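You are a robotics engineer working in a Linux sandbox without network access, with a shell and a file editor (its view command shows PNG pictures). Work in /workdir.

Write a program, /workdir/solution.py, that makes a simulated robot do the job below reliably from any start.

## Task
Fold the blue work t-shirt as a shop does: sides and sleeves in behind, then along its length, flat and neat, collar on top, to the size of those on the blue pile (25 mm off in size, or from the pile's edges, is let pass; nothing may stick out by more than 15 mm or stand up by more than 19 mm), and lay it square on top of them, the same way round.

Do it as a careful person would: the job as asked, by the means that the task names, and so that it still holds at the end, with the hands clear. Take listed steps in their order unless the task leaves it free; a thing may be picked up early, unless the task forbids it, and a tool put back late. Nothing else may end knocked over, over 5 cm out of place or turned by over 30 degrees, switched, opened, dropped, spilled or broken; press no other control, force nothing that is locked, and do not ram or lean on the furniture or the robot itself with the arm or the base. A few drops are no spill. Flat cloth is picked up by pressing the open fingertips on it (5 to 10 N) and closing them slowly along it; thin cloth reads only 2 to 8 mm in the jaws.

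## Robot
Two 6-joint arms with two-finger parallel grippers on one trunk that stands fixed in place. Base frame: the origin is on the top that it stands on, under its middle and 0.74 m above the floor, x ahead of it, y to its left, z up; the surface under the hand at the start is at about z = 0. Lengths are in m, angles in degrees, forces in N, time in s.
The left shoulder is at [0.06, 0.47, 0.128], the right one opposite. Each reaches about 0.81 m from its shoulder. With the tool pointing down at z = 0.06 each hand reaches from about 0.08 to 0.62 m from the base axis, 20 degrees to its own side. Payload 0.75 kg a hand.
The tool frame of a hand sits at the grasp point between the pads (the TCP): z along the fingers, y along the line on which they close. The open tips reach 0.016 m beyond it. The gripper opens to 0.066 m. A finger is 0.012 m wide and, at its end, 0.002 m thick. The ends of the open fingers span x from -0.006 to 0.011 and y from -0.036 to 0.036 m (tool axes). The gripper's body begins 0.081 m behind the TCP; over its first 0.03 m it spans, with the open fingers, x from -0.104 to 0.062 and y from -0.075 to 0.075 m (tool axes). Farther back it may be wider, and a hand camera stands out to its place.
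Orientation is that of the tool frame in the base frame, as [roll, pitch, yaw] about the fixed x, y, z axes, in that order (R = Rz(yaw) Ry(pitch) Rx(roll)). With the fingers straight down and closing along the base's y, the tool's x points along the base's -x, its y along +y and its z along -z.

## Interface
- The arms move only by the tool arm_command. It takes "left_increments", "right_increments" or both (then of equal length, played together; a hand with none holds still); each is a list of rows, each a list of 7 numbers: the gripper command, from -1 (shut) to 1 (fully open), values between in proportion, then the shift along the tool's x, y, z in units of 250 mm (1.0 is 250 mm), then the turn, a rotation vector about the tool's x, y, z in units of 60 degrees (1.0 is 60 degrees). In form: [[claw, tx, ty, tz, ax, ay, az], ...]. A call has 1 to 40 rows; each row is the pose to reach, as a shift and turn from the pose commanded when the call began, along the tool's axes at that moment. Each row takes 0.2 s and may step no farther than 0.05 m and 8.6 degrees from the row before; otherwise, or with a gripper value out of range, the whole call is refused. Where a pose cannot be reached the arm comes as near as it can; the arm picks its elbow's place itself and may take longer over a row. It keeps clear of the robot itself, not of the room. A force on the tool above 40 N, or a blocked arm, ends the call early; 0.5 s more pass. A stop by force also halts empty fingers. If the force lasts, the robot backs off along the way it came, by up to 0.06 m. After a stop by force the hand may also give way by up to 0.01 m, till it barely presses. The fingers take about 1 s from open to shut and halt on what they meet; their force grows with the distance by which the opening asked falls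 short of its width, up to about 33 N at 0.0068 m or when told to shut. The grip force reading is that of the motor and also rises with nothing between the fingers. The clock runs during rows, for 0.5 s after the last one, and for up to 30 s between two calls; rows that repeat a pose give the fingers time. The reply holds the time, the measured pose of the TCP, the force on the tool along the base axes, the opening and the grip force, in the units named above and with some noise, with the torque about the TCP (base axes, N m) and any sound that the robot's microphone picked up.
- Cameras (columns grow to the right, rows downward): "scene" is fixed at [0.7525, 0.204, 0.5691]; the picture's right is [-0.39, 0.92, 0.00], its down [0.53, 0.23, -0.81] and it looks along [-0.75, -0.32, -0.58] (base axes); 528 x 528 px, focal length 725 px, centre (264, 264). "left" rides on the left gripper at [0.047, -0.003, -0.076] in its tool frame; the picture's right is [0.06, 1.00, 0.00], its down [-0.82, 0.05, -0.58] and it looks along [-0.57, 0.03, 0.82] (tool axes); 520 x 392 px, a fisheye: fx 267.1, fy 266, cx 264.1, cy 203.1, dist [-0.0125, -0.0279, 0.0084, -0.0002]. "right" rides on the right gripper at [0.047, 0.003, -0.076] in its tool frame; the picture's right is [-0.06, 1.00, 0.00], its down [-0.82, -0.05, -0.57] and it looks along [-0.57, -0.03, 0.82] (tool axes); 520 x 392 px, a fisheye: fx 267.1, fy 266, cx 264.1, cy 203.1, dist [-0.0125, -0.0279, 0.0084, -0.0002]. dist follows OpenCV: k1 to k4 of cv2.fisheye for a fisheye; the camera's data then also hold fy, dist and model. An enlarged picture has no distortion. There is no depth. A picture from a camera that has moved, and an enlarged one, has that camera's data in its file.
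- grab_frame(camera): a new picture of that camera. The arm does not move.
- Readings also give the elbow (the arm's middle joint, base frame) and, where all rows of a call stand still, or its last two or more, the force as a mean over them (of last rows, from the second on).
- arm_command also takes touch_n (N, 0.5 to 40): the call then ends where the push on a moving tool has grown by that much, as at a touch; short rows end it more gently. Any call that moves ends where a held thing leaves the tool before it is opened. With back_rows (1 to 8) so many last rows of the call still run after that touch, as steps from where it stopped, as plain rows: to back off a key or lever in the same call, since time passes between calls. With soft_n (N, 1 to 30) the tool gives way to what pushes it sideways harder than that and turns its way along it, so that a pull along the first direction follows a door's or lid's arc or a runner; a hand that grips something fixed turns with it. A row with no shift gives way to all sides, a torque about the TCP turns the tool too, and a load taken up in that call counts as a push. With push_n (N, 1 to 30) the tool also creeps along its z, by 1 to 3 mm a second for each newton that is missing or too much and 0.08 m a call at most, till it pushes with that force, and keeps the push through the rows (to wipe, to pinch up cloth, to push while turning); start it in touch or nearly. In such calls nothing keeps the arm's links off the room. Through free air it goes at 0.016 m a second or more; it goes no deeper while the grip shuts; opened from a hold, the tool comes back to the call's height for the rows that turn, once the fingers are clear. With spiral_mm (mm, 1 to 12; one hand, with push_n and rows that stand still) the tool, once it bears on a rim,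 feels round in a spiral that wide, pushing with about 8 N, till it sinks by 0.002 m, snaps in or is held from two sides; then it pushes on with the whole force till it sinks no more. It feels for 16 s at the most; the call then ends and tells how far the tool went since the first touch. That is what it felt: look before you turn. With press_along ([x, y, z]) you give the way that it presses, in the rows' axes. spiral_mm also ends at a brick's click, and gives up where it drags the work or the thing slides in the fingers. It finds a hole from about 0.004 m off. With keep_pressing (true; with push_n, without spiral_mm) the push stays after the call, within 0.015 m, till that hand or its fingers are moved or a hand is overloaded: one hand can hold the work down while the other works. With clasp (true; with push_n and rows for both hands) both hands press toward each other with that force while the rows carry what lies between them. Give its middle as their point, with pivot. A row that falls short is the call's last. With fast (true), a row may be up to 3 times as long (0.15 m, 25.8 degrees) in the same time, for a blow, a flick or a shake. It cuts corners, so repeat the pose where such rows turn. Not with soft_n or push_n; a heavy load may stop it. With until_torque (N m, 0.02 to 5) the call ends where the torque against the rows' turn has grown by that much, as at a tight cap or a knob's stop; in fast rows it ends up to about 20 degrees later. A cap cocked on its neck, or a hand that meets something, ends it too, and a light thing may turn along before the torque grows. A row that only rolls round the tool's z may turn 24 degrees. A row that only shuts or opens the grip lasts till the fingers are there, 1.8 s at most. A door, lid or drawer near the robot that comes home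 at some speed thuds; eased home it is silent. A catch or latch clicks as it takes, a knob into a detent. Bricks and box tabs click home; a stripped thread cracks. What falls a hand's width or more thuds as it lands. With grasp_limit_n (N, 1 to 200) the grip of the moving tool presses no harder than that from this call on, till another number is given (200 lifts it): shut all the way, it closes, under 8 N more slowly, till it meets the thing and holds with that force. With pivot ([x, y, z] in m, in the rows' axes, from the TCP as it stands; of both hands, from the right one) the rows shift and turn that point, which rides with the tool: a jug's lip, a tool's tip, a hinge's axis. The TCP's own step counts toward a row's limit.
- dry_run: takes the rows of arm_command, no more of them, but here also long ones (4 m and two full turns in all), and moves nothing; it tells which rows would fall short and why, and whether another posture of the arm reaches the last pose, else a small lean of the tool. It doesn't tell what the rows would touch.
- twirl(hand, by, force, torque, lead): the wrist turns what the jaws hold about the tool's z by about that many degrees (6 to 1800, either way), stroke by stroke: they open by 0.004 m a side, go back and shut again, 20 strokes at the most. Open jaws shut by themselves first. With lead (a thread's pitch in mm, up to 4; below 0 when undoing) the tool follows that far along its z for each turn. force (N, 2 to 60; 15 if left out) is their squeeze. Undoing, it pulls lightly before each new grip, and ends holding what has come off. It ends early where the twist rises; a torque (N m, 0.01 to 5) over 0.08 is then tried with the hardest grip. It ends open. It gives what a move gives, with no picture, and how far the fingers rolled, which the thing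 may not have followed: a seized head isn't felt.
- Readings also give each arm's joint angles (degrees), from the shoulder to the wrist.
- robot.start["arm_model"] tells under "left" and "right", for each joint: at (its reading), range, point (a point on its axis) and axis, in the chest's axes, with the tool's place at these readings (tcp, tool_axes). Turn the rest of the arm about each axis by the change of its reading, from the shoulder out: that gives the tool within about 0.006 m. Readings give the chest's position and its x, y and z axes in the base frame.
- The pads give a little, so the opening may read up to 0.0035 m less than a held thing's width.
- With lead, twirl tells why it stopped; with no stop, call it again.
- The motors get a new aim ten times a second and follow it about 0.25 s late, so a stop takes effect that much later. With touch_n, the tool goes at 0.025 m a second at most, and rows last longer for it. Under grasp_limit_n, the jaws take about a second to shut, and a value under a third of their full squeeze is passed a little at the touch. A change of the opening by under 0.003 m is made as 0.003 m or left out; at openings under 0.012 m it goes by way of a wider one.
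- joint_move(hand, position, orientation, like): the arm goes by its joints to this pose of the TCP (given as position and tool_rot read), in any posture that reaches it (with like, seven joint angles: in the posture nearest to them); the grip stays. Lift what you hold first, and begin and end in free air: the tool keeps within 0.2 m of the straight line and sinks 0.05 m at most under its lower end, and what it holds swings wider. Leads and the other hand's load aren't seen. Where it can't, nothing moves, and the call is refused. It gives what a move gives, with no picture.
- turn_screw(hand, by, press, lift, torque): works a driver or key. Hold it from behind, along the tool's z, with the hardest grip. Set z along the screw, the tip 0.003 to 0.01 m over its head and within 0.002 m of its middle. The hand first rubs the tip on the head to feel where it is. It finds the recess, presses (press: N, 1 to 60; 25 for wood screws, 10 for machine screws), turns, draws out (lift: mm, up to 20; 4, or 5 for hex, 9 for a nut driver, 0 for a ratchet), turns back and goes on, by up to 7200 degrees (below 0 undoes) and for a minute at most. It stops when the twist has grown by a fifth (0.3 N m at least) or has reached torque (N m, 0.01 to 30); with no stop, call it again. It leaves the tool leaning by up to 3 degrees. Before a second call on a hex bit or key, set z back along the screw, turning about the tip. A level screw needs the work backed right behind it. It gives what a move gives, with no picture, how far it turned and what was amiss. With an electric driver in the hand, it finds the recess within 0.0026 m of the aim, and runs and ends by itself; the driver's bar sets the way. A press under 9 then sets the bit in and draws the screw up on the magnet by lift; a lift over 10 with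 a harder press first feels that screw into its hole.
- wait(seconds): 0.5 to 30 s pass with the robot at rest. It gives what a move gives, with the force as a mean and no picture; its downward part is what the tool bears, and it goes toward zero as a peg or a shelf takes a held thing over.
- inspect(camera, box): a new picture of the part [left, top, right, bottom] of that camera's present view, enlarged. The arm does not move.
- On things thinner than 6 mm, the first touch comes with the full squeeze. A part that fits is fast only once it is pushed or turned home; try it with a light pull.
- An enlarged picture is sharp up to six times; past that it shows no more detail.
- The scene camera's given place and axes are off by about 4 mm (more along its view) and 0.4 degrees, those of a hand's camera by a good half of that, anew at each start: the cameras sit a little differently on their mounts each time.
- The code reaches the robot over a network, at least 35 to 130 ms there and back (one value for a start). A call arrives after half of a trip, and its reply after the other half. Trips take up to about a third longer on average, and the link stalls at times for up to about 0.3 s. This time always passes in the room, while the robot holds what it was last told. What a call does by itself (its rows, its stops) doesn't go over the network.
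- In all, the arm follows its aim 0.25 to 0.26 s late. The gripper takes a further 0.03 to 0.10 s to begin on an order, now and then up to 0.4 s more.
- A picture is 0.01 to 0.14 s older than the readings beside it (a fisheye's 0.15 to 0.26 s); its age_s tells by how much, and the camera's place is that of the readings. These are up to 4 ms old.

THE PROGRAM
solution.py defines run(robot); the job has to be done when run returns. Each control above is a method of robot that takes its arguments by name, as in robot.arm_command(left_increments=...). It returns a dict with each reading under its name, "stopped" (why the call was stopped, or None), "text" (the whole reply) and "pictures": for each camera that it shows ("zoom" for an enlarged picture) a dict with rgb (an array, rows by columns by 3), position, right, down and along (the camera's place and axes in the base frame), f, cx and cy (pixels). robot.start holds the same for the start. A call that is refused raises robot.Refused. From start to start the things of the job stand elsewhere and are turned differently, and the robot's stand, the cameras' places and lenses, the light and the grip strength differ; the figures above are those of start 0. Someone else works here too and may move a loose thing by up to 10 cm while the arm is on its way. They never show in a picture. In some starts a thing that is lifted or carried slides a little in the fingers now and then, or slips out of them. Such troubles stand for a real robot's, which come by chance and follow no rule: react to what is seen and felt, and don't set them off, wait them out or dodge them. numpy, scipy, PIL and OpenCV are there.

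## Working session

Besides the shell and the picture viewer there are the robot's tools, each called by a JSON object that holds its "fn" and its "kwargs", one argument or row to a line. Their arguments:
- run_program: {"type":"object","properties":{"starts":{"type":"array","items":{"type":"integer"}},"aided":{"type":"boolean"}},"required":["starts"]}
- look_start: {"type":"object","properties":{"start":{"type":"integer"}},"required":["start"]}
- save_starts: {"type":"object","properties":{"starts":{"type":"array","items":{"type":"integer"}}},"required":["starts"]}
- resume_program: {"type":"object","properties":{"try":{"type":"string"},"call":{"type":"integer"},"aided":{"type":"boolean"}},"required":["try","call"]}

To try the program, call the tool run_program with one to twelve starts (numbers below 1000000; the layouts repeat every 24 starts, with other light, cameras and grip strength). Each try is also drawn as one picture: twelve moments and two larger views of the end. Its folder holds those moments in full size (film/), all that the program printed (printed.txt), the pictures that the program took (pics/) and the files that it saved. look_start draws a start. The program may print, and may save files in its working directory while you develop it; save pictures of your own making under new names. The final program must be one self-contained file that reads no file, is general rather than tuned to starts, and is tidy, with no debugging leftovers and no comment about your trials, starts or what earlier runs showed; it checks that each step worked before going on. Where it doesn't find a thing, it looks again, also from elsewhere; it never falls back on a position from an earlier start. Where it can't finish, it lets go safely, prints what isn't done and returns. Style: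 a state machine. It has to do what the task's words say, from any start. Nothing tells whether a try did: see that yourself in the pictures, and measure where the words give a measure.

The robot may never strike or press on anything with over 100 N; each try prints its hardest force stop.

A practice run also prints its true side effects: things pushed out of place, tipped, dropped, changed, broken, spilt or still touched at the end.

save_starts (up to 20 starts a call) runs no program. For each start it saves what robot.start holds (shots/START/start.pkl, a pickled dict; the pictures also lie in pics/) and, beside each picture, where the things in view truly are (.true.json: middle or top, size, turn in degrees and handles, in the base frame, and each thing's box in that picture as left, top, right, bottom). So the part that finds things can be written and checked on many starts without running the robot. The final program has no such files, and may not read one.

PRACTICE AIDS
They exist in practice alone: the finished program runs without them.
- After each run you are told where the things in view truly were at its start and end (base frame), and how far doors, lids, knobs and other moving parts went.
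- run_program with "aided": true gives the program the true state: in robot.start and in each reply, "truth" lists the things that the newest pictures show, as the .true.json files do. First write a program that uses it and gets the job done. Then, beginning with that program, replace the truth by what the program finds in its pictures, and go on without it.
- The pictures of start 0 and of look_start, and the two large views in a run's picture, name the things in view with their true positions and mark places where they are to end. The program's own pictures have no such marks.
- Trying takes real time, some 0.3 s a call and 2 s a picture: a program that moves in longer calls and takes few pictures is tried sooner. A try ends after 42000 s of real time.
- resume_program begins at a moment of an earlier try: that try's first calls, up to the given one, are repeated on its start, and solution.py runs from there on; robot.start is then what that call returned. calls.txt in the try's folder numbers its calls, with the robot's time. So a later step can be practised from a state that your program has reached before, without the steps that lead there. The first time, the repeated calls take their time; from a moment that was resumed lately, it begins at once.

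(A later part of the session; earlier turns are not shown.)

```bash
cd /workdir && cat dev/core.py dev/motion.py
```

```text
import cv2
import numpy as np
from scipy.ndimage import gaussian_filter1d, maximum_filter1d
from scipy.optimize import least_squares
from scipy.spatial.transform import Rotation

LEFT, RIGHT = "left", "right"
HANDS = (LEFT, RIGHT)
BLUE = 0.14
OPEN = 0.066

# The work t-shirt, lying flat.
NECK_WIDTH, HEM_WIDTH = 0.15, 0.46
NECK_TO_CORNER, SHOULDER_TO_CORNER, SHOULDER_TO_HEM = 0.69, 0.605, 0.66
PILE_HEIGHT = 0.039
ON_TABLE, ON_PILE = 0.004, 0.028


# ---------------------------------------------------------------- geometry

def rot_y(degrees):
    c, s = np.cos(np.radians(degrees)), np.sin(np.radians(degrees))
    return np.array([[c, 0, s], [0, 1, 0], [-s, 0, c]])


def rot_z(degrees):
    c, s = np.cos(np.radians(degrees)), np.sin(np.radians(degrees))
    return np.array([[c, -s, 0], [s, c, 0], [0, 0, 1]])


def heading(vector):
    return np.degrees(np.arctan2(vector[1], vector[0]))


def direction(degrees):
    return np.array([np.cos(np.radians(degrees)), np.sin(np.radians(degrees))])


def wrap(degrees):
    return (degrees + 180) % 360 - 180


def norm(vector):
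    return float(np.linalg.norm(vector))


def unit(vector):
    return np.asarray(vector, float) / norm(vector)


def at(xy, z):
    return np.array([xy[0], xy[1], z], float)


def lean(tilt, toward):
    """The turn that makes downward fingers point a little toward a heading."""
    return rot_z(toward) @ rot_y(-tilt) @ rot_z(-toward)


def tool(yaw, tilt=0.0, toward=0.0):
    """Fingers down, camera facing `yaw`, then leaned."""
    return lean(tilt, toward) @ rot_z(yaw) @ np.diag([-1.0, 1.0, -1.0])


def tip_offset(axes):
    """From the TCP to the point between the finger tips that touches a level surface first."""
    corners = np.array([[-0.005, 0, 0.016], [0.006, 0, 0.016]]) @ axes.T
    weights = np.exp(-(corners[:, 2] - corners[:, 2].min()) / 0.001)
    return weights @ corners / weights.sum()


class Arm:
    """Kinematics of one arm, with the errors of its joint readings and camera mount."""

    UPPER, FORE, HAND = np.hypot(0.3, 0.06), 0.3, 0.2
    CRANK = np.degrees(np.arctan2(0.06, 0.3))
    LOWEST = np.array([-175, -60, CRANK + 10, -175, 12, -175])
    HIGHEST = np.array([175, 70, 178, 175, 126, 175])

    def __init__(self, name, start):
        self.name = name
        self.sign = 1 if name == RIGHT else -1
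        self.shoulder = np.add(start["chest position"], start["arm_model"][name]["point"][1])
        self.offsets = np.zeros(6)
        self.mount = np.zeros(6)

    def joints(self, reading):
        return np.array(reading[self.name + "_joint angles"])[[0, 1, 3, 4, 5, 6]]

    def forward(self, q):
        base = rot_z(self.sign * q[0])
        fore = base @ rot_y(q[1] + q[2])
        axes = fore @ rot_z(self.sign * q[3]) @ rot_y(q[4]) @ rot_z(self.sign * q[5])
        elbow = self.shoulder + (base @ rot_y(q[1] + self.CRANK))[:, 2] * self.UPPER
        return elbow + fore[:, 2] * self.FORE + axes[:, 2] * self.HAND, axes

    def inverse(self, place, axes):
        """Joint angles for a pose; the arm is stretched toward one that is out of reach."""
        wrist = place - axes[:, 2] * self.HAND - self.shoulder
        cosine = (wrist @ wrist - self.UPPER ** 2 - self.FORE ** 2) / (2 * self.UPPER * self.FORE)
        bend = np.arccos(np.clip(cosine, -1, 1))
        pitch = np.degrees(np.arctan2(norm(wrist[:2]), wrist[2])
                           - np.arctan2(self.FORE * np.sin(bend), self.UPPER + self.FORE * np.cos(bend)))
        rest = (rot_z(heading(wrist)) @ rot_y(pitch + np.degrees(bend))).T @ axes
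        return np.array([self.sign * heading(wrist), pitch - self.CRANK, np.degrees(bend) + self.CRANK,
                         self.sign * heading(rest[:, 2]), np.degrees(np.arccos(np.clip(rest[2, 2], -1, 1))),
                         self.sign * heading([-rest[2, 0], rest[2, 1]])])

    def room(self, place, axes):
        """Degrees left to the nearest joint limit; below zero the pose is out of reach."""
        q = self.inverse(place, axes) - self.offsets
        beyond = norm(place - axes[:, 2] * self.HAND - self.shoulder) - self.UPPER - self.FORE
        return min((q - self.LOWEST).min(), (self.HIGHEST - q).min()) - 1000 * max(beyond, 0)

    def motor_pose(self, place, axes):
        """The pose that the motors read when the tool truly has the given one."""
        return self.forward(self.inverse(place, axes) - self.offsets)

    def corrected(self, q, place, axes):
        """The true pose of something that rides on the tool and is read at the given pose."""
        read_place, read_axes = self.forward(q)
        true_place, true_axes = self.forward(q + self.offsets)
        turn = true_axes @ read_axes.T
        return true_place + turn @ (place - read_place), turn @ axes

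    def radius(self, xy):
        return norm(np.asarray(xy)[:2] - self.shoulder[:2])

    def azimuth(self, xy):
        return heading(np.asarray(xy)[:2] - self.shoulder[:2])

    def first_in_reach(self, tip, options, spare):
        """The tips' place and the first of the tool's axes that get there with room to spare in the joints."""
        tip = np.array(tip, float)
        return tip, max(options, key=lambda axes: min(self.room(tip - tip_offset(axes), axes), spare))

    def leaning_out(self, tip, axes):
        """The tips' place and the given tool, leaned outward as far as it takes to get there."""
        return self.first_in_reach(tip, [lean(tilt, self.azimuth(tip)) @ axes for tilt in range(0, 61, 2)], 6)

    def reaching(self, tip, yaw=None, toward=None, least=0, spare=20):
        """The tips' place and the most upright tool that gets there."""
        outward = self.azimuth(tip)
        most = int(np.interp(tip[2], (0.0, 0.15), (48, 90)))
        return self.first_in_reach(tip, [
            tool(outward if yaw is None else yaw, tilt, outward if toward is None else toward)
            for tilt in range(least, most + 1, 2)], spare)


# ------------------------------------------------------------------ vision

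class Grid:
    """A raster over the table: rows run along x, columns along y."""

    def __init__(self, x_range, y_range, cell):
        self.origin, self.cell = np.array([x_range[0], y_range[0]]), cell
        self.xy = np.stack(np.meshgrid(np.arange(*x_range, cell), np.arange(*y_range, cell), indexing="ij"), -1)

    def to_world(self, pixels):
        return self.origin + np.asarray(pixels, float)[..., ::-1] * self.cell

    def sample(self, image, xy):
        index = np.rint((np.asarray(xy) - self.origin) / self.cell).astype(int)
        index = np.clip(index, 0, np.array(image.shape[:2]) - 1)
        return image[index[..., 0], index[..., 1]]


def disc(radius):
    return cv2.getStructuringElement(cv2.MORPH_ELLIPSE, (2 * radius + 1, 2 * radius + 1))


def grow(mask, radius):
    return cv2.dilate(mask.astype(np.uint8), disc(radius)) > 0


def shrink(mask, radius):
    return cv2.erode(mask.astype(np.uint8), disc(radius)) > 0


class View:
    """A picture of a hand camera, placed by the calibrated arm."""

    FIELD = 262

    def __init__(self, arm, picture, reading):
        self.arm, self.q = arm, arm.joints(reading)
        self.rgb = np.asarray(picture["rgb"])
        self.read_place = np.array(picture["position"], float)
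        self.read_axes = np.array([picture["right"], picture["down"], picture["along"]], float).T
        self.focal = np.array([picture["f"], picture["fy"]])
        self.centre = np.array([picture["cx"], picture["cy"]]) - 0.5
        self.dist = np.array(picture["dist"])
        self.clear = self._clear_of_fingers(reading[arm.name + "_gripper_width"])

    def _clear_of_fingers(self, opening):
        rows, columns = np.mgrid[:self.rgb.shape[0], :self.rgb.shape[1]]
        u, v = columns - self.centre[0], rows - self.centre[1]
        side = np.abs(u - (0.06 * v + 2) * self.arm.sign * 0.5)
        tip = 1250 * opening
        fingers = (side > tip - 16 + 0.15 * (v + 55)) & (v > -66 + 0.3 * np.clip(side - tip, 0, 130))
        return (np.hypot(u, v) < self.FIELD) & ~fingers

    def pose(self):
        mount = self.arm.mount
        return self.arm.corrected(self.q, self.read_place + self.read_axes @ mount[3:],
                                  self.read_axes @ Rotation.from_rotvec(mount[:3]).as_matrix())

    def _spread(self, angle):
        return np.polyval(np.r_[self.dist[::-1], 1], angle ** 2)

    def project(self, xy, z):
        place, axes = self.pose()
        seen = (xy - place[:2]) @ axes[:2] + (z - place[2]) * axes[2]
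        across = np.hypot(seen[..., 0], seen[..., 1]) + 1e-9
        angle = np.minimum(np.arctan2(across, seen[..., 2]), 1.3)
        return self.centre + self.focal * seen[..., :2] * (angle * self._spread(angle) / across)[..., None]

    def rays(self, pixels):
        """Unit rays in the camera's own axes."""
        flat = (pixels - self.centre) / self.focal
        radius = angle = np.linalg.norm(flat, axis=-1) + 1e-9
        for _ in range(8):
            angle = radius / self._spread(angle)
        return np.column_stack([flat * (np.sin(angle) / radius)[:, None], np.cos(angle)])

    def from_above(self, grid, z):
        """The picture laid onto the plane at height z, and where it is valid."""
        pixels = self.project(grid.xy, z).astype(np.float32)
        valid = cv2.remap(self.clear.astype(np.uint8), pixels, None, cv2.INTER_NEAREST) > 0
        return cv2.remap(self.rgb, pixels, None, cv2.INTER_LINEAR), valid


def blueness(rgb):
    rgb = rgb.astype(np.float32)
    return (rgb[..., 2] - rgb[..., 0]) / (rgb[..., 2] + rgb[..., 0] + 20)


class Chart:
    """What several views show on the plane at height z, each weighted by its sharpness there."""

    GRID = Grid((0.04, 0.68), (-0.88, 0.88), 0.002)

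    def __init__(self, views, z, grid=GRID):
        self.grid = grid
        cloth, bare, dark = (np.zeros(grid.xy.shape[:2]) for _ in range(3))
        for view in views:
            rgb, valid = view.from_above(grid, z)
            place = view.pose()[0]
            height = place[2] - z
            weight = valid * height / (((grid.xy - place[:2]) ** 2).sum(-1) + height ** 2) ** 1.5
            blue = blueness(rgb) > BLUE
            lit = rgb.max(-1) > 0.4 * np.percentile(view.rgb.max(-1)[view.clear], 85)
            cloth += weight * blue
            bare += weight * (lit & ~blue)
            dark += weight * ~(lit | blue)
        self.share = cloth / (cloth + bare + 1e-9)
        self.seen = cloth + bare > 0.5
        self.dark = dark > cloth + bare

    def cloth(self, agreement=0.7):
        return grow(shrink(shrink(grow(self.seen & (self.share > agreement), 3), 3), 2), 2)


class Calibration:
    """Finds the arms' joint errors from features that several views of the table share."""

    GRID = Grid((-0.08, 0.64), (-0.8, 0.8), 0.0015)
    PLANE = 0.015
    SPREAD = np.tile(np.r_[1.5, 0.5, 0.5, 3, 3, 3, [0.004] * 3, [0.002] * 3], 2)

    def __init__(self, arms, views):
        self.arms, self.views = arms, views

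    def solve(self):
        """Sets the errors in the arms; returns the fewest good matches that an arm has."""
        errors = np.concatenate([np.r_[arm.offsets, arm.mount] for arm in self.arms]) / self.SPREAD
        for gate, scales in ((0.12, (0.02, 0.005, 0.002)), (0.02, (0.002, 0.001))):
            self._match(gate)
            if len(self.bare) < 20:
                return 0
            for scale in scales:
                errors = least_squares(self._residuals, errors, args=(scale,), max_nfev=12).x
            self._apply(errors)
        good = np.abs(self._misses()[0]) < 0.002
        owner = np.array([view.arm.name for view in self.views])[self.pairs]
        return min(int((good & (owner == arm.name).any(1)).sum()) for arm in self.arms)

    def _apply(self, errors):
        for arm, own in zip(self.arms, (errors * self.SPREAD).reshape(2, 12)):
            arm.offsets, arm.mount = own[:6], own[6:]

    def _features(self, view):
        rgb, valid = view.from_above(self.GRID, self.PLANE)
        grey = np.log(cv2.cvtColor(rgb, cv2.COLOR_RGB2GRAY).astype(np.float32) + 12) * valid
        mean = cv2.blur(grey, (61, 61)) / (cv2.blur(valid.astype(np.float32), (61, 61)) + 1e-3)
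        image = (128 + 127 * np.tanh(3 * (grey - mean) * valid)).astype(np.uint8)
        sift = cv2.SIFT_create(2500, contrastThreshold=0.006)
        found = {point.pt: point for point in sift.detect(image, shrink(valid, 6).astype(np.uint8))
                 if point.size > 3}
        for point in found.values():
            point.angle = 0
        points, descriptors = sift.compute(image, list(found.values()))
        if not points:
            return None
        xy = self.GRID.to_world([point.pt for point in points])
        bare = self.GRID.sample(~grow(valid & (blueness(rgb) > 0.15), 16), xy)
        return xy, view.rays(view.project(xy, self.PLANE)), descriptors, bare

    def _match(self, gate):
        features = [self._features(view) for view in self.views]
        usable = [i for i, found in enumerate(features) if found is not None]
        pairs, rays, bare = [], [], []
        for i, j in ((i, j) for i in usable for j in usable if j < i):
            (xy_a, rays_a, text_a, bare_a), (xy_b, rays_b, text_b, bare_b) = features[i], features[j]
            cost = (text_a ** 2).sum(1)[:, None] + (text_b ** 2).sum(1) - 2 * text_a @ text_b.T
            cost[np.hypot(xy_a[:, :1] - xy_b[:, 0], xy_a[:, 1:] - xy_b[:, 1]) > gate] = 1e6
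            a, b = np.arange(len(cost)), cost.argmin(1)
            best, mutual = cost[a, b], cost.argmin(0)[b] == a
            cost[a, b] = 1e6
            keep = mutual & (best < 0.64 * cost.min(1)) & (best < 230 ** 2)
            a, b = a[keep], b[keep]
            if gate > 0.05 and len(a) >= 10:
                keep = cv2.estimateAffine2D(xy_a[a] * 1000, xy_b[b] * 1000, ransacReprojThreshold=10)[1]
                a, b = a[keep.ravel() > 0], b[keep.ravel() > 0]
            if len(a) >= 10:
                pairs += [(i, j)] * len(a)
                rays += zip(rays_a[a], rays_b[b])
                bare += list(bare_a[a] & bare_b[b])
        self.pairs, self.rays, self.bare = np.array(pairs), np.array(rays), np.array(bare)

    def _misses(self):
        """By what angle each pair of rays misses, and how far off the table's plane they meet."""
        places, axes = (np.array(part)[self.pairs] for part in zip(*(view.pose() for view in self.views)))
        rays = np.einsum("nkij,nkj->nki", axes, self.rays)
        lengths = -places[..., 2] / rays[..., 2]
        base = places[:, 1] - places[:, 0]
        normal = np.cross(base, rays[:, 0] + rays[:, 1])
        normal /= np.linalg.norm(normal, axis=1, keepdims=True) + 1e-9
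        apart = (places + rays * lengths[..., None])[..., :2]
        along = np.cross(normal, [0, 0, 1])[:, :2]
        return (((rays[:, 0] - rays[:, 1]) * normal).sum(1),
                ((apart[:, 0] - apart[:, 1]) * along).sum(1) * (-rays[..., 2] / lengths).min(1) * self.bare)

    def _residuals(self, errors, scale):
        self._apply(errors)
        misses = np.concatenate(self._misses()) / scale
        return np.r_[0.4 * np.sign(misses) * np.sqrt(np.log1p(misses ** 2)), errors]
from find import *


# ------------------------------------------------------------------ motion

def claw_for(opening):
    return float(np.clip(opening / 0.033 - 1, -1, 1))


class Push:
    """One push on a long side that takes a flat box toward a goal: the place on it and where the box ends."""

    GYRATION, LONGEST = 0.03, 0.3

    def __init__(self, box, goal, keep_from, share):
        self.box = box
        error = box.own(goal.centre)
        self.inward = inward = np.array([0.0, 1.0 if error[1] > 0 else -1.0])
        tangent = np.array([-inward[1], 0.0])
        slant = np.clip(wrap(heading(error) - heading(inward)), -25, 25)
        way = direction(heading(inward) + slant)
        length = np.clip(error @ way, 0.025, self.LONGEST * share)
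        depth, room = box.width / 2, (box.length / 2 - 0.055) * min(1, 2 * share)
        offsets = np.linspace(-room, room, 41)
        contacts = offsets[:, None] * tangent - (depth + 0.008) * inward
        arms = -(offsets + depth * np.tan(np.radians(slant))) * np.cos(np.radians(slant))
        turns = np.degrees(arms * length / self.GYRATION)
        cramped = np.linalg.norm(box.centre + contacts @ box.axes().T - keep_from, axis=1) < 0.23
        best = (np.abs(turns - wrap(goal.heading - box.heading)) + 100 * cramped).argmin()
        self.contact = contacts[best]
        self.end = box.moved(box.point(*(way * length)), box.heading + turns[best])

    def path(self):
        """Places and headings of the finger tips, from just outside the box on."""
        return [(box.point(*(self.contact - before * self.inward)), box.heading + heading(self.inward))
                for box, before in ((self.box, 0.022), (self.box, 0), (self.end, 0))]


class Hands:
    """Moves the hands through true poses, and takes their pictures."""

    STEP, TURN = 0.048, 8.4
    PARKED = np.array([0.32, 0.42, 0.3])

    def __init__(self, robot):
        self.robot, self.reading = robot, robot.start
        self.arm = {hand: Arm(hand, robot.start) for hand in HANDS}
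        self.aim = {hand: self._read(hand) for hand in HANDS}
        for hand, (place, axes) in self.aim.items():
            if np.abs(axes - tool(0)).max() < 0.025:  # a hand that is told to point down sags a little
                self.aim[hand] = place, tool(0)
        self.claw = {hand: claw_for(self.opening(hand)) for hand in HANDS}

    def _read(self, hand):
        turn = Rotation.from_euler("xyz", self.reading[hand + "_tool_rot"], degrees=True)
        return np.array(self.reading[hand + "_position"]), turn.as_matrix()

    def pose(self, hand):
        arm = self.arm[hand]
        return arm.corrected(arm.joints(self.reading), *self._read(hand))

    def tip(self, hand):
        place, axes = self.pose(hand)
        return place + tip_offset(axes)

    def lag(self, hand):
        """How far the tool rests from its command."""
        return self._read(hand)[0] - self.aim[hand][0]

    def opening(self, hand):
        return self.reading[hand + "_gripper_width"]

    def look(self, hand):
        reply = self.robot.grab_frame(camera=hand)
        return View(self.arm[hand], reply["pictures"][hand], self.reading)

    def move(self, *stops, step=STEP, rest=0, openings=None):
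        """Each stop maps hands to (place of the tips, axes). Returns why it ended early, or None."""
        for hand, opening in (openings or {}).items():
            self.claw[hand] = claw_for(opening)
        hands = [hand for hand in HANDS if any(hand in stop for stop in stops)]
        here, rows = {hand: self.aim[hand] for hand in hands}, []
        for stop in stops:
            there = dict(here)
            for hand, (tip, axes) in stop.items():
                there[hand] = self.arm[hand].motor_pose(tip - tip_offset(axes), axes)
            rows += self._between(here, there, step)
            here = there
        return self._play(rows + [here] * rest)

    def grip(self, openings):
        for hand, opening in openings.items():
            self.claw[hand] = claw_for(opening)
        return self._play([{hand: self.aim[hand] for hand in openings}])

    def holds(self, hand):
        return self.claw[hand] < -0.95 and self.opening(hand) > 0.0012

    def free(self):
        return [hand for hand in HANDS if not self.holds(hand)]

    def parked(self, hand):
        return self.PARKED * [1, -self.arm[hand].sign, 1], tool(0)

    def park(self, *hands):
        self.move({hand: self.parked(hand) for hand in hands})

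    def make_way(self, hand, places):
        """Parks the other hand if it is free and near any of the places."""
        other = LEFT if hand == RIGHT else RIGHT
        apart = min(self.arm[hand].sign * (self.tip(other)[1] - place[1]) for place in places)
        if apart < 0.3 and not self.holds(other):
            self.park(other)

    def rise(self, *hands, by=0.12):
        self.move({hand: self.arm[hand].reaching(self.tip(hand) + [0, 0, by], heading(self.pose(hand)[1][:, 1]) - 90)
                   for hand in hands})

    def let_go(self):
        holding = [hand for hand in HANDS if self.holds(hand)]
        if holding:
            self.grip(dict.fromkeys(holding, OPEN))
        self.rise(*HANDS)

    def hover(self, spots, floor, opening):
        """Brings the tips over their spots, each (xy, axes); returns how far they rest from there."""
        self.move(*({hand: self.arm[hand].leaning_out(at(xy, floor + height), axes)
                     for hand, (xy, axes) in spots.items()} for height in (0.11, 0.07)),
                  {hand: (at(xy, floor + 0.025), axes) for hand, (xy, axes) in spots.items()},
                  openings=dict.fromkeys(spots, opening))
        return {hand: self.tip(hand) - at(xy, floor + 0.025) for hand, (xy, _) in spots.items()}

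    def give(self, hand, xy, force):
        """How far below a surface the tips must be sent to press on it with a force."""
        return force * max(self.arm[hand].radius(xy) ** 2 / 350, 0.0003) - 0.002

    def pinch(self, grips, floor=0.0, opening=0.045, force=8):
        """Presses the open tips on the cloth and shuts them; lets go again unless all hands hold."""
        off = self.hover(grips, floor, opening)
        note(self, "hover")
        self.move({hand: (at(xy, floor - self.give(hand, xy, force)) - off[hand], axes)
                   for hand, (xy, axes) in grips.items()}, step=0.02)
        self.grip(dict.fromkeys(grips, 0))
        if all(self.holds(hand) for hand in grips):
            return True
        self.grip(dict.fromkeys(grips, 0.03))
        self.rise(*grips, by=0.2)
        return False

    def carry(self, *stops, **how):
        stopped = self.move(*stops, **how)
        if stopped or not all(self.holds(hand) for hand in stops[0]):
            raise Failed(f"the shirt was lost from a hand ({stopped})")

    def slide(self, hand, start, end):
        """Presses on cloth and slides it over the table."""
        axes = self.arm[hand].reaching(at(max(start, end, key=self.arm[hand].radius), 0), spare=26)[1]
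        off = self.hover({hand: (start, axes)}, 0.006, 0.04)[hand]
        self.move(*({hand: (at(xy, 0.006 - self.give(hand, xy, 5)) - off, axes)} for xy in (start, end)), step=0.02)
        self.move({hand: (at(end, 0.07), axes)})
        self.rise(hand, by=0.18)

    def push(self, box, goal, escort=lambda box: {}):
        """Pushes a box low on its side with open finger tips; `escort` moves the other hand along with it."""
        for share in (1.0, 0.8, 0.6, 0.4, 0.25):
            push = Push(box, goal, self.arm[LEFT].shoulder[:2], share)
            near_wall = push.inward[1] < 0 and push.path()[0][0][1] > self.arm[LEFT].shoulder[1] - 0.05
            ways = {hand: [self.arm[hand].reaching(at(xy, 0.009), yaw, yaw, 0 if near_wall else 22)
                           for xy, yaw in push.path()] for hand in self.free()}
            room = {hand: min(self.arm[hand].room(tip + [0, 0, up] - tip_offset(axes), axes)
                              for tip, axes in way for up in (0, 0.04)) for hand, way in ways.items()}
            hand = max(room, key=room.get)
            if room[hand] > 4 and (share < 0.5 or abs(push.end.heading - goal.heading) < 4):
                break
        way = ways[hand]
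        self.make_way(hand, [tip for tip, _ in way])
        off = self.hover({hand: (way[0][0][:2], way[0][1])}, 0.009, OPEN)[hand]
        note(self, "hover")
        self.move(*({hand: (tip - off, axes), **escort(where)}
                    for (tip, axes), where in zip(way, (box, box, push.end))), step=0.018, rest=1)
        tip, axes = way[-1]
        back = tip[:2] - 0.02 * direction(push.path()[-1][1])
        self.move(*({hand: self.arm[hand].leaning_out(at(back, z), axes)} for z in (0.014, 0.09, 0.16)))
        return push.end

    def pat(self, stops, floor, force=9):
        """Presses the tips down at one set of spots, each (xy, axes), after another."""
        off = self.hover(stops[0], floor + 0.02, 0.024)
        self.move(*({hand: (at(xy, floor + (0.04 if lifted else -self.give(hand, xy, force))) - off[hand], axes)
                     for hand, (xy, axes) in spots.items()} for spots in stops for lifted in (1, 0, 0, 1)))

    def _between(self, here, there, step):
        """Rows along straight lines; a wide swing of a joint goes by way of its middle."""
        joints = {hand: (self.arm[hand].inverse(*here[hand]), self.arm[hand].inverse(*there[hand])) for hand in here}
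        if any(np.abs(a - b).max() > 130 or np.trace(here[hand][1].T @ there[hand][1]) < -0.3
               for hand, (a, b) in joints.items()):
            half = {hand: ((here[hand][0] + there[hand][0]) / 2, self.arm[hand].forward((a + b) / 2)[1])
                    for hand, (a, b) in joints.items()}
            return self._straight(here, half, step) + self._straight(half, there, step)
        return self._straight(here, there, step)

    def _straight(self, here, there, step):
        shift = {hand: there[hand][0] - here[hand][0] for hand in here}
        turn = {hand: Rotation.from_matrix(here[hand][1].T @ there[hand][1]).as_rotvec() for hand in here}
        count = int(max(max(norm(shift[hand]) / step, np.degrees(norm(turn[hand])) / self.TURN) for hand in here)) + 1
        return [{hand: (here[hand][0] + shift[hand] * part,
                        here[hand][1] @ Rotation.from_rotvec(turn[hand] * part).as_matrix()) for hand in here}
                for part in np.arange(1, count + 1) / count]

    def _play(self, rows):
        for first in range(0, len(rows), 40):
            batch, increments = rows[first:first + 40], {}
            for hand in batch[0]:
                place, axes = self.aim[hand]
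                increments[hand + "_increments"] = [
                    [self.claw[hand], *(axes.T @ (row[hand][0] - place) / 0.25).tolist(),
                     *(Rotation.from_matrix(axes.T @ row[hand][1]).as_rotvec(degrees=True) / 60).tolist()]
                    for row in batch]
            self.reading = self.robot.arm_command(**increments)
            stopped = self.reading["stopped"]
            self.aim.update({hand: self._read(hand) for hand in batch[0]} if stopped else batch[-1])
            if stopped:
                return stopped
        return None
```

```bash
cd /workdir && cat dev/find.py; cat dev/devtail.py dev/build.py dev/data.py dev/fz.py
```

```text
from core import *


# ----------------------------------------------------------------- finding

class Failed(Exception):
    """A step did not work."""


class Outline:
    """A closed outline, counter-clockwise and with evenly spaced points."""

    SPACING = 0.002

    def __init__(self, grid, mask):
        self.grid, self.mask = grid, mask
        contour = max(cv2.findContours(mask.astype(np.uint8), cv2.RETR_EXTERNAL, cv2.CHAIN_APPROX_NONE)[0], key=len)
        points = gaussian_filter1d(grid.to_world(contour[:, 0]), 1.5, axis=0, mode="wrap")
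        if cv2.contourArea(points.astype(np.float32), True) < 0:
            points = points[::-1]
        run = np.r_[0, np.cumsum(np.linalg.norm(np.diff(points, axis=0), axis=1))]
        self.points = np.column_stack([np.interp(np.arange(0, run[-1], self.SPACING), run, part) for part in points.T])
        self.cells = grid.xy[mask]

    def turning(self, reach):
        """By how many degrees the outline turns at each point; corners are above zero, notches below."""
        steps = int(reach / self.SPACING)
        before = self.points - np.roll(self.points, steps, 0)
        return wrap(heading(np.roll(before, -steps, 0).T) - heading(before.T))

    def corners(self, least, reach=0.024):
        turning = self.turning(reach)
        peaks = turning == maximum_filter1d(turning, int(reach / self.SPACING) * 2 + 1, mode="wrap")
        return np.flatnonzero(peaks & (turning > least))

    def cloth_round(self, point, radius):
        return self.cells[np.linalg.norm(self.cells - point, axis=1) < radius]

    def inward(self, point, radius=0.04):
        return unit(self.cloth_round(point, radius).mean(0) - point)

    def bay(self):
        """The index of the deepest point of the largest hollow, and those of the ends of its mouth."""
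        pixels = np.rint(self.points * 1e4).astype(np.int32)
        hull = np.sort(cv2.convexHull(pixels, returnPoints=False).ravel())
        best = 0, 0, 0, 0
        for first, last in zip(hull, np.r_[hull[1:], hull[0] + len(pixels)]):
            span = np.arange(first, last + 1) % len(pixels)
            inward = direction(heading(self.points[span[-1]] - self.points[first]) + 90)
            depth = (self.points[span] - self.points[first]) @ inward
            best = max(best, (depth.max(), span[depth.argmax()], first, span[-1]))
        return best[1:]


def patches(mask, least_cells):
    """The connected parts of a mask without their holes, the largest first."""
    contours = cv2.findContours(mask.astype(np.uint8), cv2.RETR_EXTERNAL, cv2.CHAIN_APPROX_NONE)[0]
    return [cv2.drawContours(np.zeros(mask.shape, np.uint8), [contour], -1, 1, -1) > 0
            for contour in sorted(contours, key=cv2.contourArea, reverse=True)
            if cv2.contourArea(contour) >= least_cells]


class Box:
    """A rectangle on the table; its heading runs along its length, from the collar to the fold."""

    def __init__(self, centre, heading, length, width):
        self.centre, self.heading, self.length, self.width = np.array(centre, float), heading, length, width

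    def axes(self):
        return rot_z(self.heading)[:2, :2]

    def point(self, along, left):
        return self.centre + self.axes() @ [along, left]

    def own(self, xy):
        return (xy - self.centre) @ self.axes()

    def gap(self, xy):
        """How far points lie outside; below zero they are inside."""
        return (np.abs(self.own(xy)) - [self.length / 2, self.width / 2]).max(-1)

    def corners(self):
        return np.array([self.point(i * self.length / 2, j * self.width / 2) for i in (-1, 1) for j in (-1, 1)])

    def moved(self, centre, heading):
        return Box(centre, heading, self.length, self.width)


def reach_of_cloth(chart, mask, starts, way, span):
    """How far the cloth goes from each start in one direction; nan where its edge is not seen."""
    steps = np.arange(0, span, 0.001)
    rays = starts[:, None] + steps[:, None] * way
    first = chart.grid.sample(mask, rays).argmin(1)
    beyond = starts + (steps[first] + 0.004)[:, None] * way
    return np.where((first > 0) & chart.grid.sample(chart.seen, beyond), steps[first] - 0.0005, np.nan)


def edge_offsets(chart, mask, box, side, slack=0.035):
    """Along one side of a box, given as its outward normal: the places, and the cloth's edge from the centre."""
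    normal, tangent = np.array(side), np.array([-side[1], side[0]])
    half = np.array([box.length, box.width]) / 2
    places = np.linspace(-0.75, 0.92 if side[1] else 0.75, 41 + 20 * abs(side[1])) * abs(half @ tangent)
    places = np.sort(places * (tangent[0] or 1))
    depth = abs(half @ normal) - slack
    starts = box.centre + (places[:, None] * tangent + depth * normal) @ box.axes().T
    offsets = depth + reach_of_cloth(chart, mask, starts, box.axes() @ normal, 2 * slack)
    return places[~np.isnan(offsets)], offsets[~np.isnan(offsets)]


FOLD, COLLAR, LEFT_SIDE, RIGHT_SIDE = (1, 0), (-1, 0), (0, 1), (0, -1)


def fit_box(chart, mask, box, resize):
    """Settles a box on the edges of a folded shirt that are in view; None if they are too few."""
    for slack in (0.04, 0.025, 0.02):
        edges = {side: edge_offsets(chart, mask, box, side, slack) for side in (FOLD, LEFT_SIDE, RIGHT_SIDE)}
        edges = {side: edge for side, edge in edges.items() if len(edge[0]) >= (14 if resize or side == FOLD else 4)}
        if FOLD not in edges or len(edges) < (3 if resize else 2):
            return None
        slopes = [np.median((offsets[len(places) // 2:][:len(places) // 2] - offsets[:len(places) // 2])
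                            / (places[len(places) // 2:][:len(places) // 2] - places[:len(places) // 2]))
                  for places, offsets in edges.values()]
        slope = np.average(slopes, weights=[np.ptp(places) ** 2 for places, _ in edges.values()])
        far = {side: np.median(offsets - slope * places) for side, (places, offsets) in edges.items()}
        length, width = box.length, box.width
        if resize:
            collar = edge_offsets(chart, mask, box, COLLAR, 0.05)[1]
            if len(collar) < 14:
                return None
            length, width = far[FOLD] + np.percentile(collar, 92), far[LEFT_SIDE] + far[RIGHT_SIDE]
        left = np.mean([side[1] * (far[side] - width / 2) for side in far if side != FOLD])
        box = Box(box.point(far[FOLD] - length / 2, left), box.heading - np.degrees(slope), length, width)
    return box


def filled(mask):
    return np.any([np.zeros_like(mask)] + patches(mask, 500), axis=0)


def discover_pile(chart):
    """The pile is the broadest patch of cloth; of its two ends the collar's is the uneven one."""
    mask = filled(chart.cloth())
    depth = cv2.distanceTransform(mask.astype(np.uint8), cv2.DIST_L2, 5)
    if depth.max() * chart.grid.cell < 0.1:
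        return None
    spine = patches(depth > 0.8 * depth.max(), 1)[0]
    corners = cv2.boxPoints(cv2.minAreaRect(chart.grid.xy[spine].astype(np.float32)))
    across, along = sorted((corners[1] - corners[0], corners[2] - corners[1]), key=norm)
    rim = 1.6 * depth.max() * chart.grid.cell
    box = Box(corners.mean(0), heading(along), norm(along) + rim, norm(across) + rim)
    ends = [edge_offsets(chart, mask, box, side, 0.05) for side in (FOLD, COLLAR)]
    if min(len(places) for places, _ in ends) < 14:
        return None
    uneven = [np.std(offsets - np.polyval(np.polyfit(places, offsets, 1), places)) for places, offsets in ends]
    return fit_box(chart, mask, box.moved(box.centre, wrap(box.heading + 180 * (uneven[0] > uneven[1]))), True)


def track_box(chart, box, cover=None, shift=0.12, turn=24):
    """Finds a known folded shirt again near where it is expected, by the half with the fold."""
    mask = filled(chart.cloth())
    worth = np.where(mask, 1.0, np.where(chart.seen, -1.0, 0.0))
    if cover is not None:
        worth[cover.gap(chart.grid.xy) < 0.008] = 0
    ring = [(1, j) for j in np.linspace(-0.85, 0.85, 13)] + [(i, j) for i in np.linspace(0.2, 0.9, 5) for j in (-1, 1)]
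    half = np.array([box.length, box.width]) / 2
    steps = np.arange(-shift, shift + 0.001, 0.008)
    shifts = np.stack(np.meshgrid(steps, steps), -1).reshape(-1, 1, 2)
    best = -np.inf, None
    for change in np.arange(-turn, turn + 1, 3):
        trial = box.moved(box.centre, box.heading + change)
        inner, outer = (chart.grid.sample(worth, box.centre + shifts + (ring * (half + rim)) @ trial.axes().T).mean(1)
                        for rim in (-0.014, 0.014))
        score = 2 * inner - outer - 0.5 * np.linalg.norm(shifts[:, 0], axis=1) - 0.001 * abs(change)
        if score.max() > best[0]:
            best = score.max(), trial.moved(box.centre + shifts[score.argmax(), 0], trial.heading)
    return fit_box(chart, mask, best[1], False) if best[0] > 1.5 else None


def right_end_of_table(chart):
    """Going right from the middle, the y at which the light table top ends."""
    x, y = chart.grid.xy[:, 0, 0], chart.grid.xy[0, :, 1]
    ended = (chart.dark | ~chart.seen)[(x > 0.25) & (x < 0.55)].mean(0) > 0.6
    return y[ended & (y < -0.3)].max(initial=y[0])


def largest_cloth(chart, beside=None):
    """The outline of the largest patch of cloth, leaving out what lies within a box."""
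    mask = chart.cloth() if beside is None else chart.cloth() & (beside.gap(chart.grid.xy) > 0.014)
    found = patches(grow(shrink(mask, 3), 3), 5000)
    return Outline(chart.grid, found[0]) if found else None


def ends_of_heap(heap):
    """The shoulder and the hem corner of one side of a shirt that was dropped in a curved heap.

    The shoulder is the tip of the narrow end. From there round the inside of the curve, the hem
    corner is the first corner of the broad end.
    """
    deepest, *mouth = heap.bay()
    narrow = min(mouth, key=lambda end: len(heap.cloth_round(heap.points[end], 0.16)))
    way = 1 if narrow == mouth[0] else -1
    count, corners = len(heap.points), heap.corners(50)
    if not len(corners):
        return None
    shoulder = min(corners, key=lambda corner: norm(heap.points[corner] - heap.points[narrow]))
    hem = min(corners, key=lambda corner: way * (corner - deepest) % count)
    return (heap.points[shoulder], heap.points[hem]) if shoulder != hem else None


def nearest_corner(outline, point, within):
    corners = outline.points[outline.corners(45)]
    distances = np.linalg.norm(corners - point, axis=1)
    return corners[distances.argmin()] if (distances < within).any() else None


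class FlatShirt:
    """A shirt that lies face up across the table, hem to the left, with its far half spread."""

    def __init__(self, outline):
        self.outline, points = outline, outline.points
        self.corner = int((points @ direction(45)).argmax())
        hem = self.walk(self.corner, 0.02, 0.2)
        self.down = direction(heading(hem[-1] - hem[0]) - 90)
        self.hem_bow = np.ptp(hem @ self.down)
        side = np.roll(np.arange(len(points)), -self.corner - 1)[::-1]
        from_hem = (points[self.corner] - points) @ self.down
        far_half = np.abs((points - points[self.corner]) @ direction(heading(self.down) + 90)) < 0.3
        peaks = side[((from_hem == maximum_filter1d(from_hem, 31, mode="wrap")) & (outline.turning(0.02) > 20)
                      & (from_hem > from_hem[far_half].max() - 0.025))[side]]
        self.neck = int(peaks[0]) if len(peaks) else None

    def walk(self, start, first, last):
        """The outline's points between two distances from one of them, counter-clockwise."""
        steps = np.arange(round(first / Outline.SPACING), round(last / Outline.SPACING) + 1)
        return self.outline.points[(start + steps) % len(self.outline.points)]

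    def is_spread(self):
        return (self.neck is not None and self.hem_bow < 0.025 and abs(heading(self.down) - 90) < 30
                and 0.88 < norm(np.subtract(*self.outline.points[[self.neck, self.corner]])) / NECK_TO_CORNER < 1.06)

    def fold_line(self, width):
        """Where the far side's fold meets the shoulder and the hem."""
        shoulder = self.walk(self.neck, 0, 1.1 * (width / 2 - NECK_WIDTH / 2))[-1]
        return shoulder, self.walk(self.corner, 0, HEM_WIDTH / 2 - width / 2)[-1]


def find_strip(chart, pile):
    """A shirt that lies across the pile with its sides folded in, as a box that starts at the collar."""
    outline = largest_cloth(chart)
    if outline is None:
        return None
    top, bottom = outline.points[:, 1].min(), outline.points[:, 1].max()
    levels = np.arange(top + 0.07, bottom - 0.04, 0.005)
    levels = levels[np.abs(levels - pile.centre[1]) > np.ptp(pile.corners()[:, 1]) / 2 + 0.025]
    middle = np.column_stack([np.full(len(levels), np.median(outline.cells[:, 0])), levels])
    far, near = (reach_of_cloth(chart, outline.mask, middle, [way, 0], 0.25) for way in (1, -1))
    seen = ~np.isnan(far + near)
    upper = seen & (levels < pile.centre[1])
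    if upper.sum() < 20:
        return None
    line = np.polyfit(levels[seen], (middle[:, 0] + (far - near) / 2)[seen], 1)
    down, origin = unit([line[0], 1]), np.array([np.polyval(line, top), top])
    along = (outline.points - origin) @ down
    return Box(origin + down * (along.min() + pile.length / 2), heading(down), pile.length,
               float(np.median((far + near)[upper]) * down[1]))
import sys; sys.path.insert(0,'/workdir/dev')
from rec import *
def note(job,tag,*a):
    hands=getattr(job,'hands',job); r=hands.robot; real='fake' not in os.getcwd()
    if tag=='hover':
        if real:
            old=r.tag; r.tag='hover'
            for h in HANDS:
                if hands.tip(h)[2]<.1: hands.look(h)
            r.tag=old
        return
    r.tag=tag.replace('_','')
    log('##',tag,*[{k:np.round(v,3).tolist() for k,v in x.items()} if isinstance(x,dict) else np.round(x,3) for x in a])
    if tag in('up','rested','hang2','turn','hang3','laid','patted','end','fold_sides','fold_and_lay','spread','pick_up','push') and real:
        r.scene()
        if tag in('push','laid','end','spread','fold_and_lay','patted'): log('   slabs',*[(r.truth[k]['centre'],r.truth[k]['yaw']) for k in('top','low') if k in r.truth])
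    pickle.dump(({k:v for k,v in vars(job).items() if k in('shoulder','corner','heap','flat') and type(v).__name__=='ndarray'},{k:vars(v) for k,v in vars(job).items() if type(v).__name__=='Box'},job.hands.aim,job.hands.claw,{h:(a.offsets,a.mount) for h,a in job.arm.items()},job.scout.y_range),open(f's{r.n:03d}_{tag}.pk','wb'))
def run(robot):
    robot=Rec(robot); job=Job(robot); robot.hands=job.hands; job.run()
"""python dev/build.py [dev] -> solution.py"""
import re,sys
dev=len(sys.argv)>1
parts=[open(f'/workdir/dev/{n}.py').read() for n in('core','find','motion','job')]
s=parts[0]+''.join('\n\n'+re.sub(r'^from \w+ import \*\n+','',p) for p in parts[1:])
if dev: s+='\n\n'+open('/workdir/dev/devtail.py').read()
else: s=re.sub(r'^ *note\(self.*\n','',s,flags=re.M)
open('/workdir/solution.py','w').write(s); print(len(s.split('\n')),'lines')
import sys,glob,pickle,time,os; sys.path.insert(0,'/workdir/dev')
from find import *
import cam
from sheet import sheet
np.set_printoptions(precision=3,suppress=True,linewidth=200)
ST=pickle.load(open('/workdir/shots/218/start.pkl','rb'))
def runs(keys): return [r for k in keys.split(',') for r in sorted(glob.glob(f'/workdir/runs/{k}'+('*' if '_' not in k else '')),key=lambda r:int(r.split('start')[-1].split('_')[0]))]
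def name(run): return run.split('start')[-1]
def pics(run,tags=None,cams=HANDS):
    fs=[f for f in sorted(glob.glob(run+'/p*.pkl')) if f[:-4].split('_')[-1] in cams and (tags is None or os.path.basename(f).split('_')[1] in tags.split(','))]
    return [pickle.load(open(f,'rb')) for f in fs]
def arms_of(run):
    arms={h:Arm(h,ST) for h in HANDS}
    cal=pickle.load(open(run+'/cal.pk','rb')) if os.path.exists(run+'/cal.pk') else pickle.load(open(sorted(glob.glob(run+'/p*.pkl'))[-1],'rb'))['cal']
    for h,(o,m) in cal.items(): arms[h].offsets,arms[h].mount=o,m
    return arms
def views(run,tags=None):
    arms=arms_of(run); P=pics(run,tags); T={}
    for p in P:
        for t in p.get('truth') or []: T['shirt' if 'neck' in t else ('top' if t['centre'][2]>.02 else 'low') if 'folded' in t['name'] else t['name']]=t
    return [View(arms[p['cam']],p,p['read']) for p in P],T
def fuse(V,G,z):
    s=0;w=1e-9
    for v in V:
        a,m=v.from_above(G,z); p=v.pose()[0]; d=np.sqrt(((G.xy-p[:2])**2).sum(-1)+(p[2]-z)**2); k=(m*((p[2]-z)/d**3)**2)[...,None]
        s=s+a*k; w=w+k
    return (s/w).astype(np.uint8)
"""python dev/fz.py runs tags cols w x0 x1 y0 y1 z : fused hand-camera orthos"""
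import sys; sys.path.insert(0,'/workdir/dev')
from data import *
a=sys.argv[1:]; r=[float(x) for x in a[4:]]; w=int(a[3]); res=(r[3]-r[2])/w; ims=[];L=[]
for run in runs(a[0]):
    for tag in a[1].split(','):
        V,T=views(run,tag)
        if V: ims.append(cam.grid(np.clip(fuse(V,Grid(r[:2],r[2:4],res),r[4])*1.25,0,255).astype(np.uint8),r[:2],r[2:4],res,list(T.values()))); L.append(name(run)+' '+tag)
sheet(ims,'/workdir/viz/s.png',int(a[2]),w,L)
```

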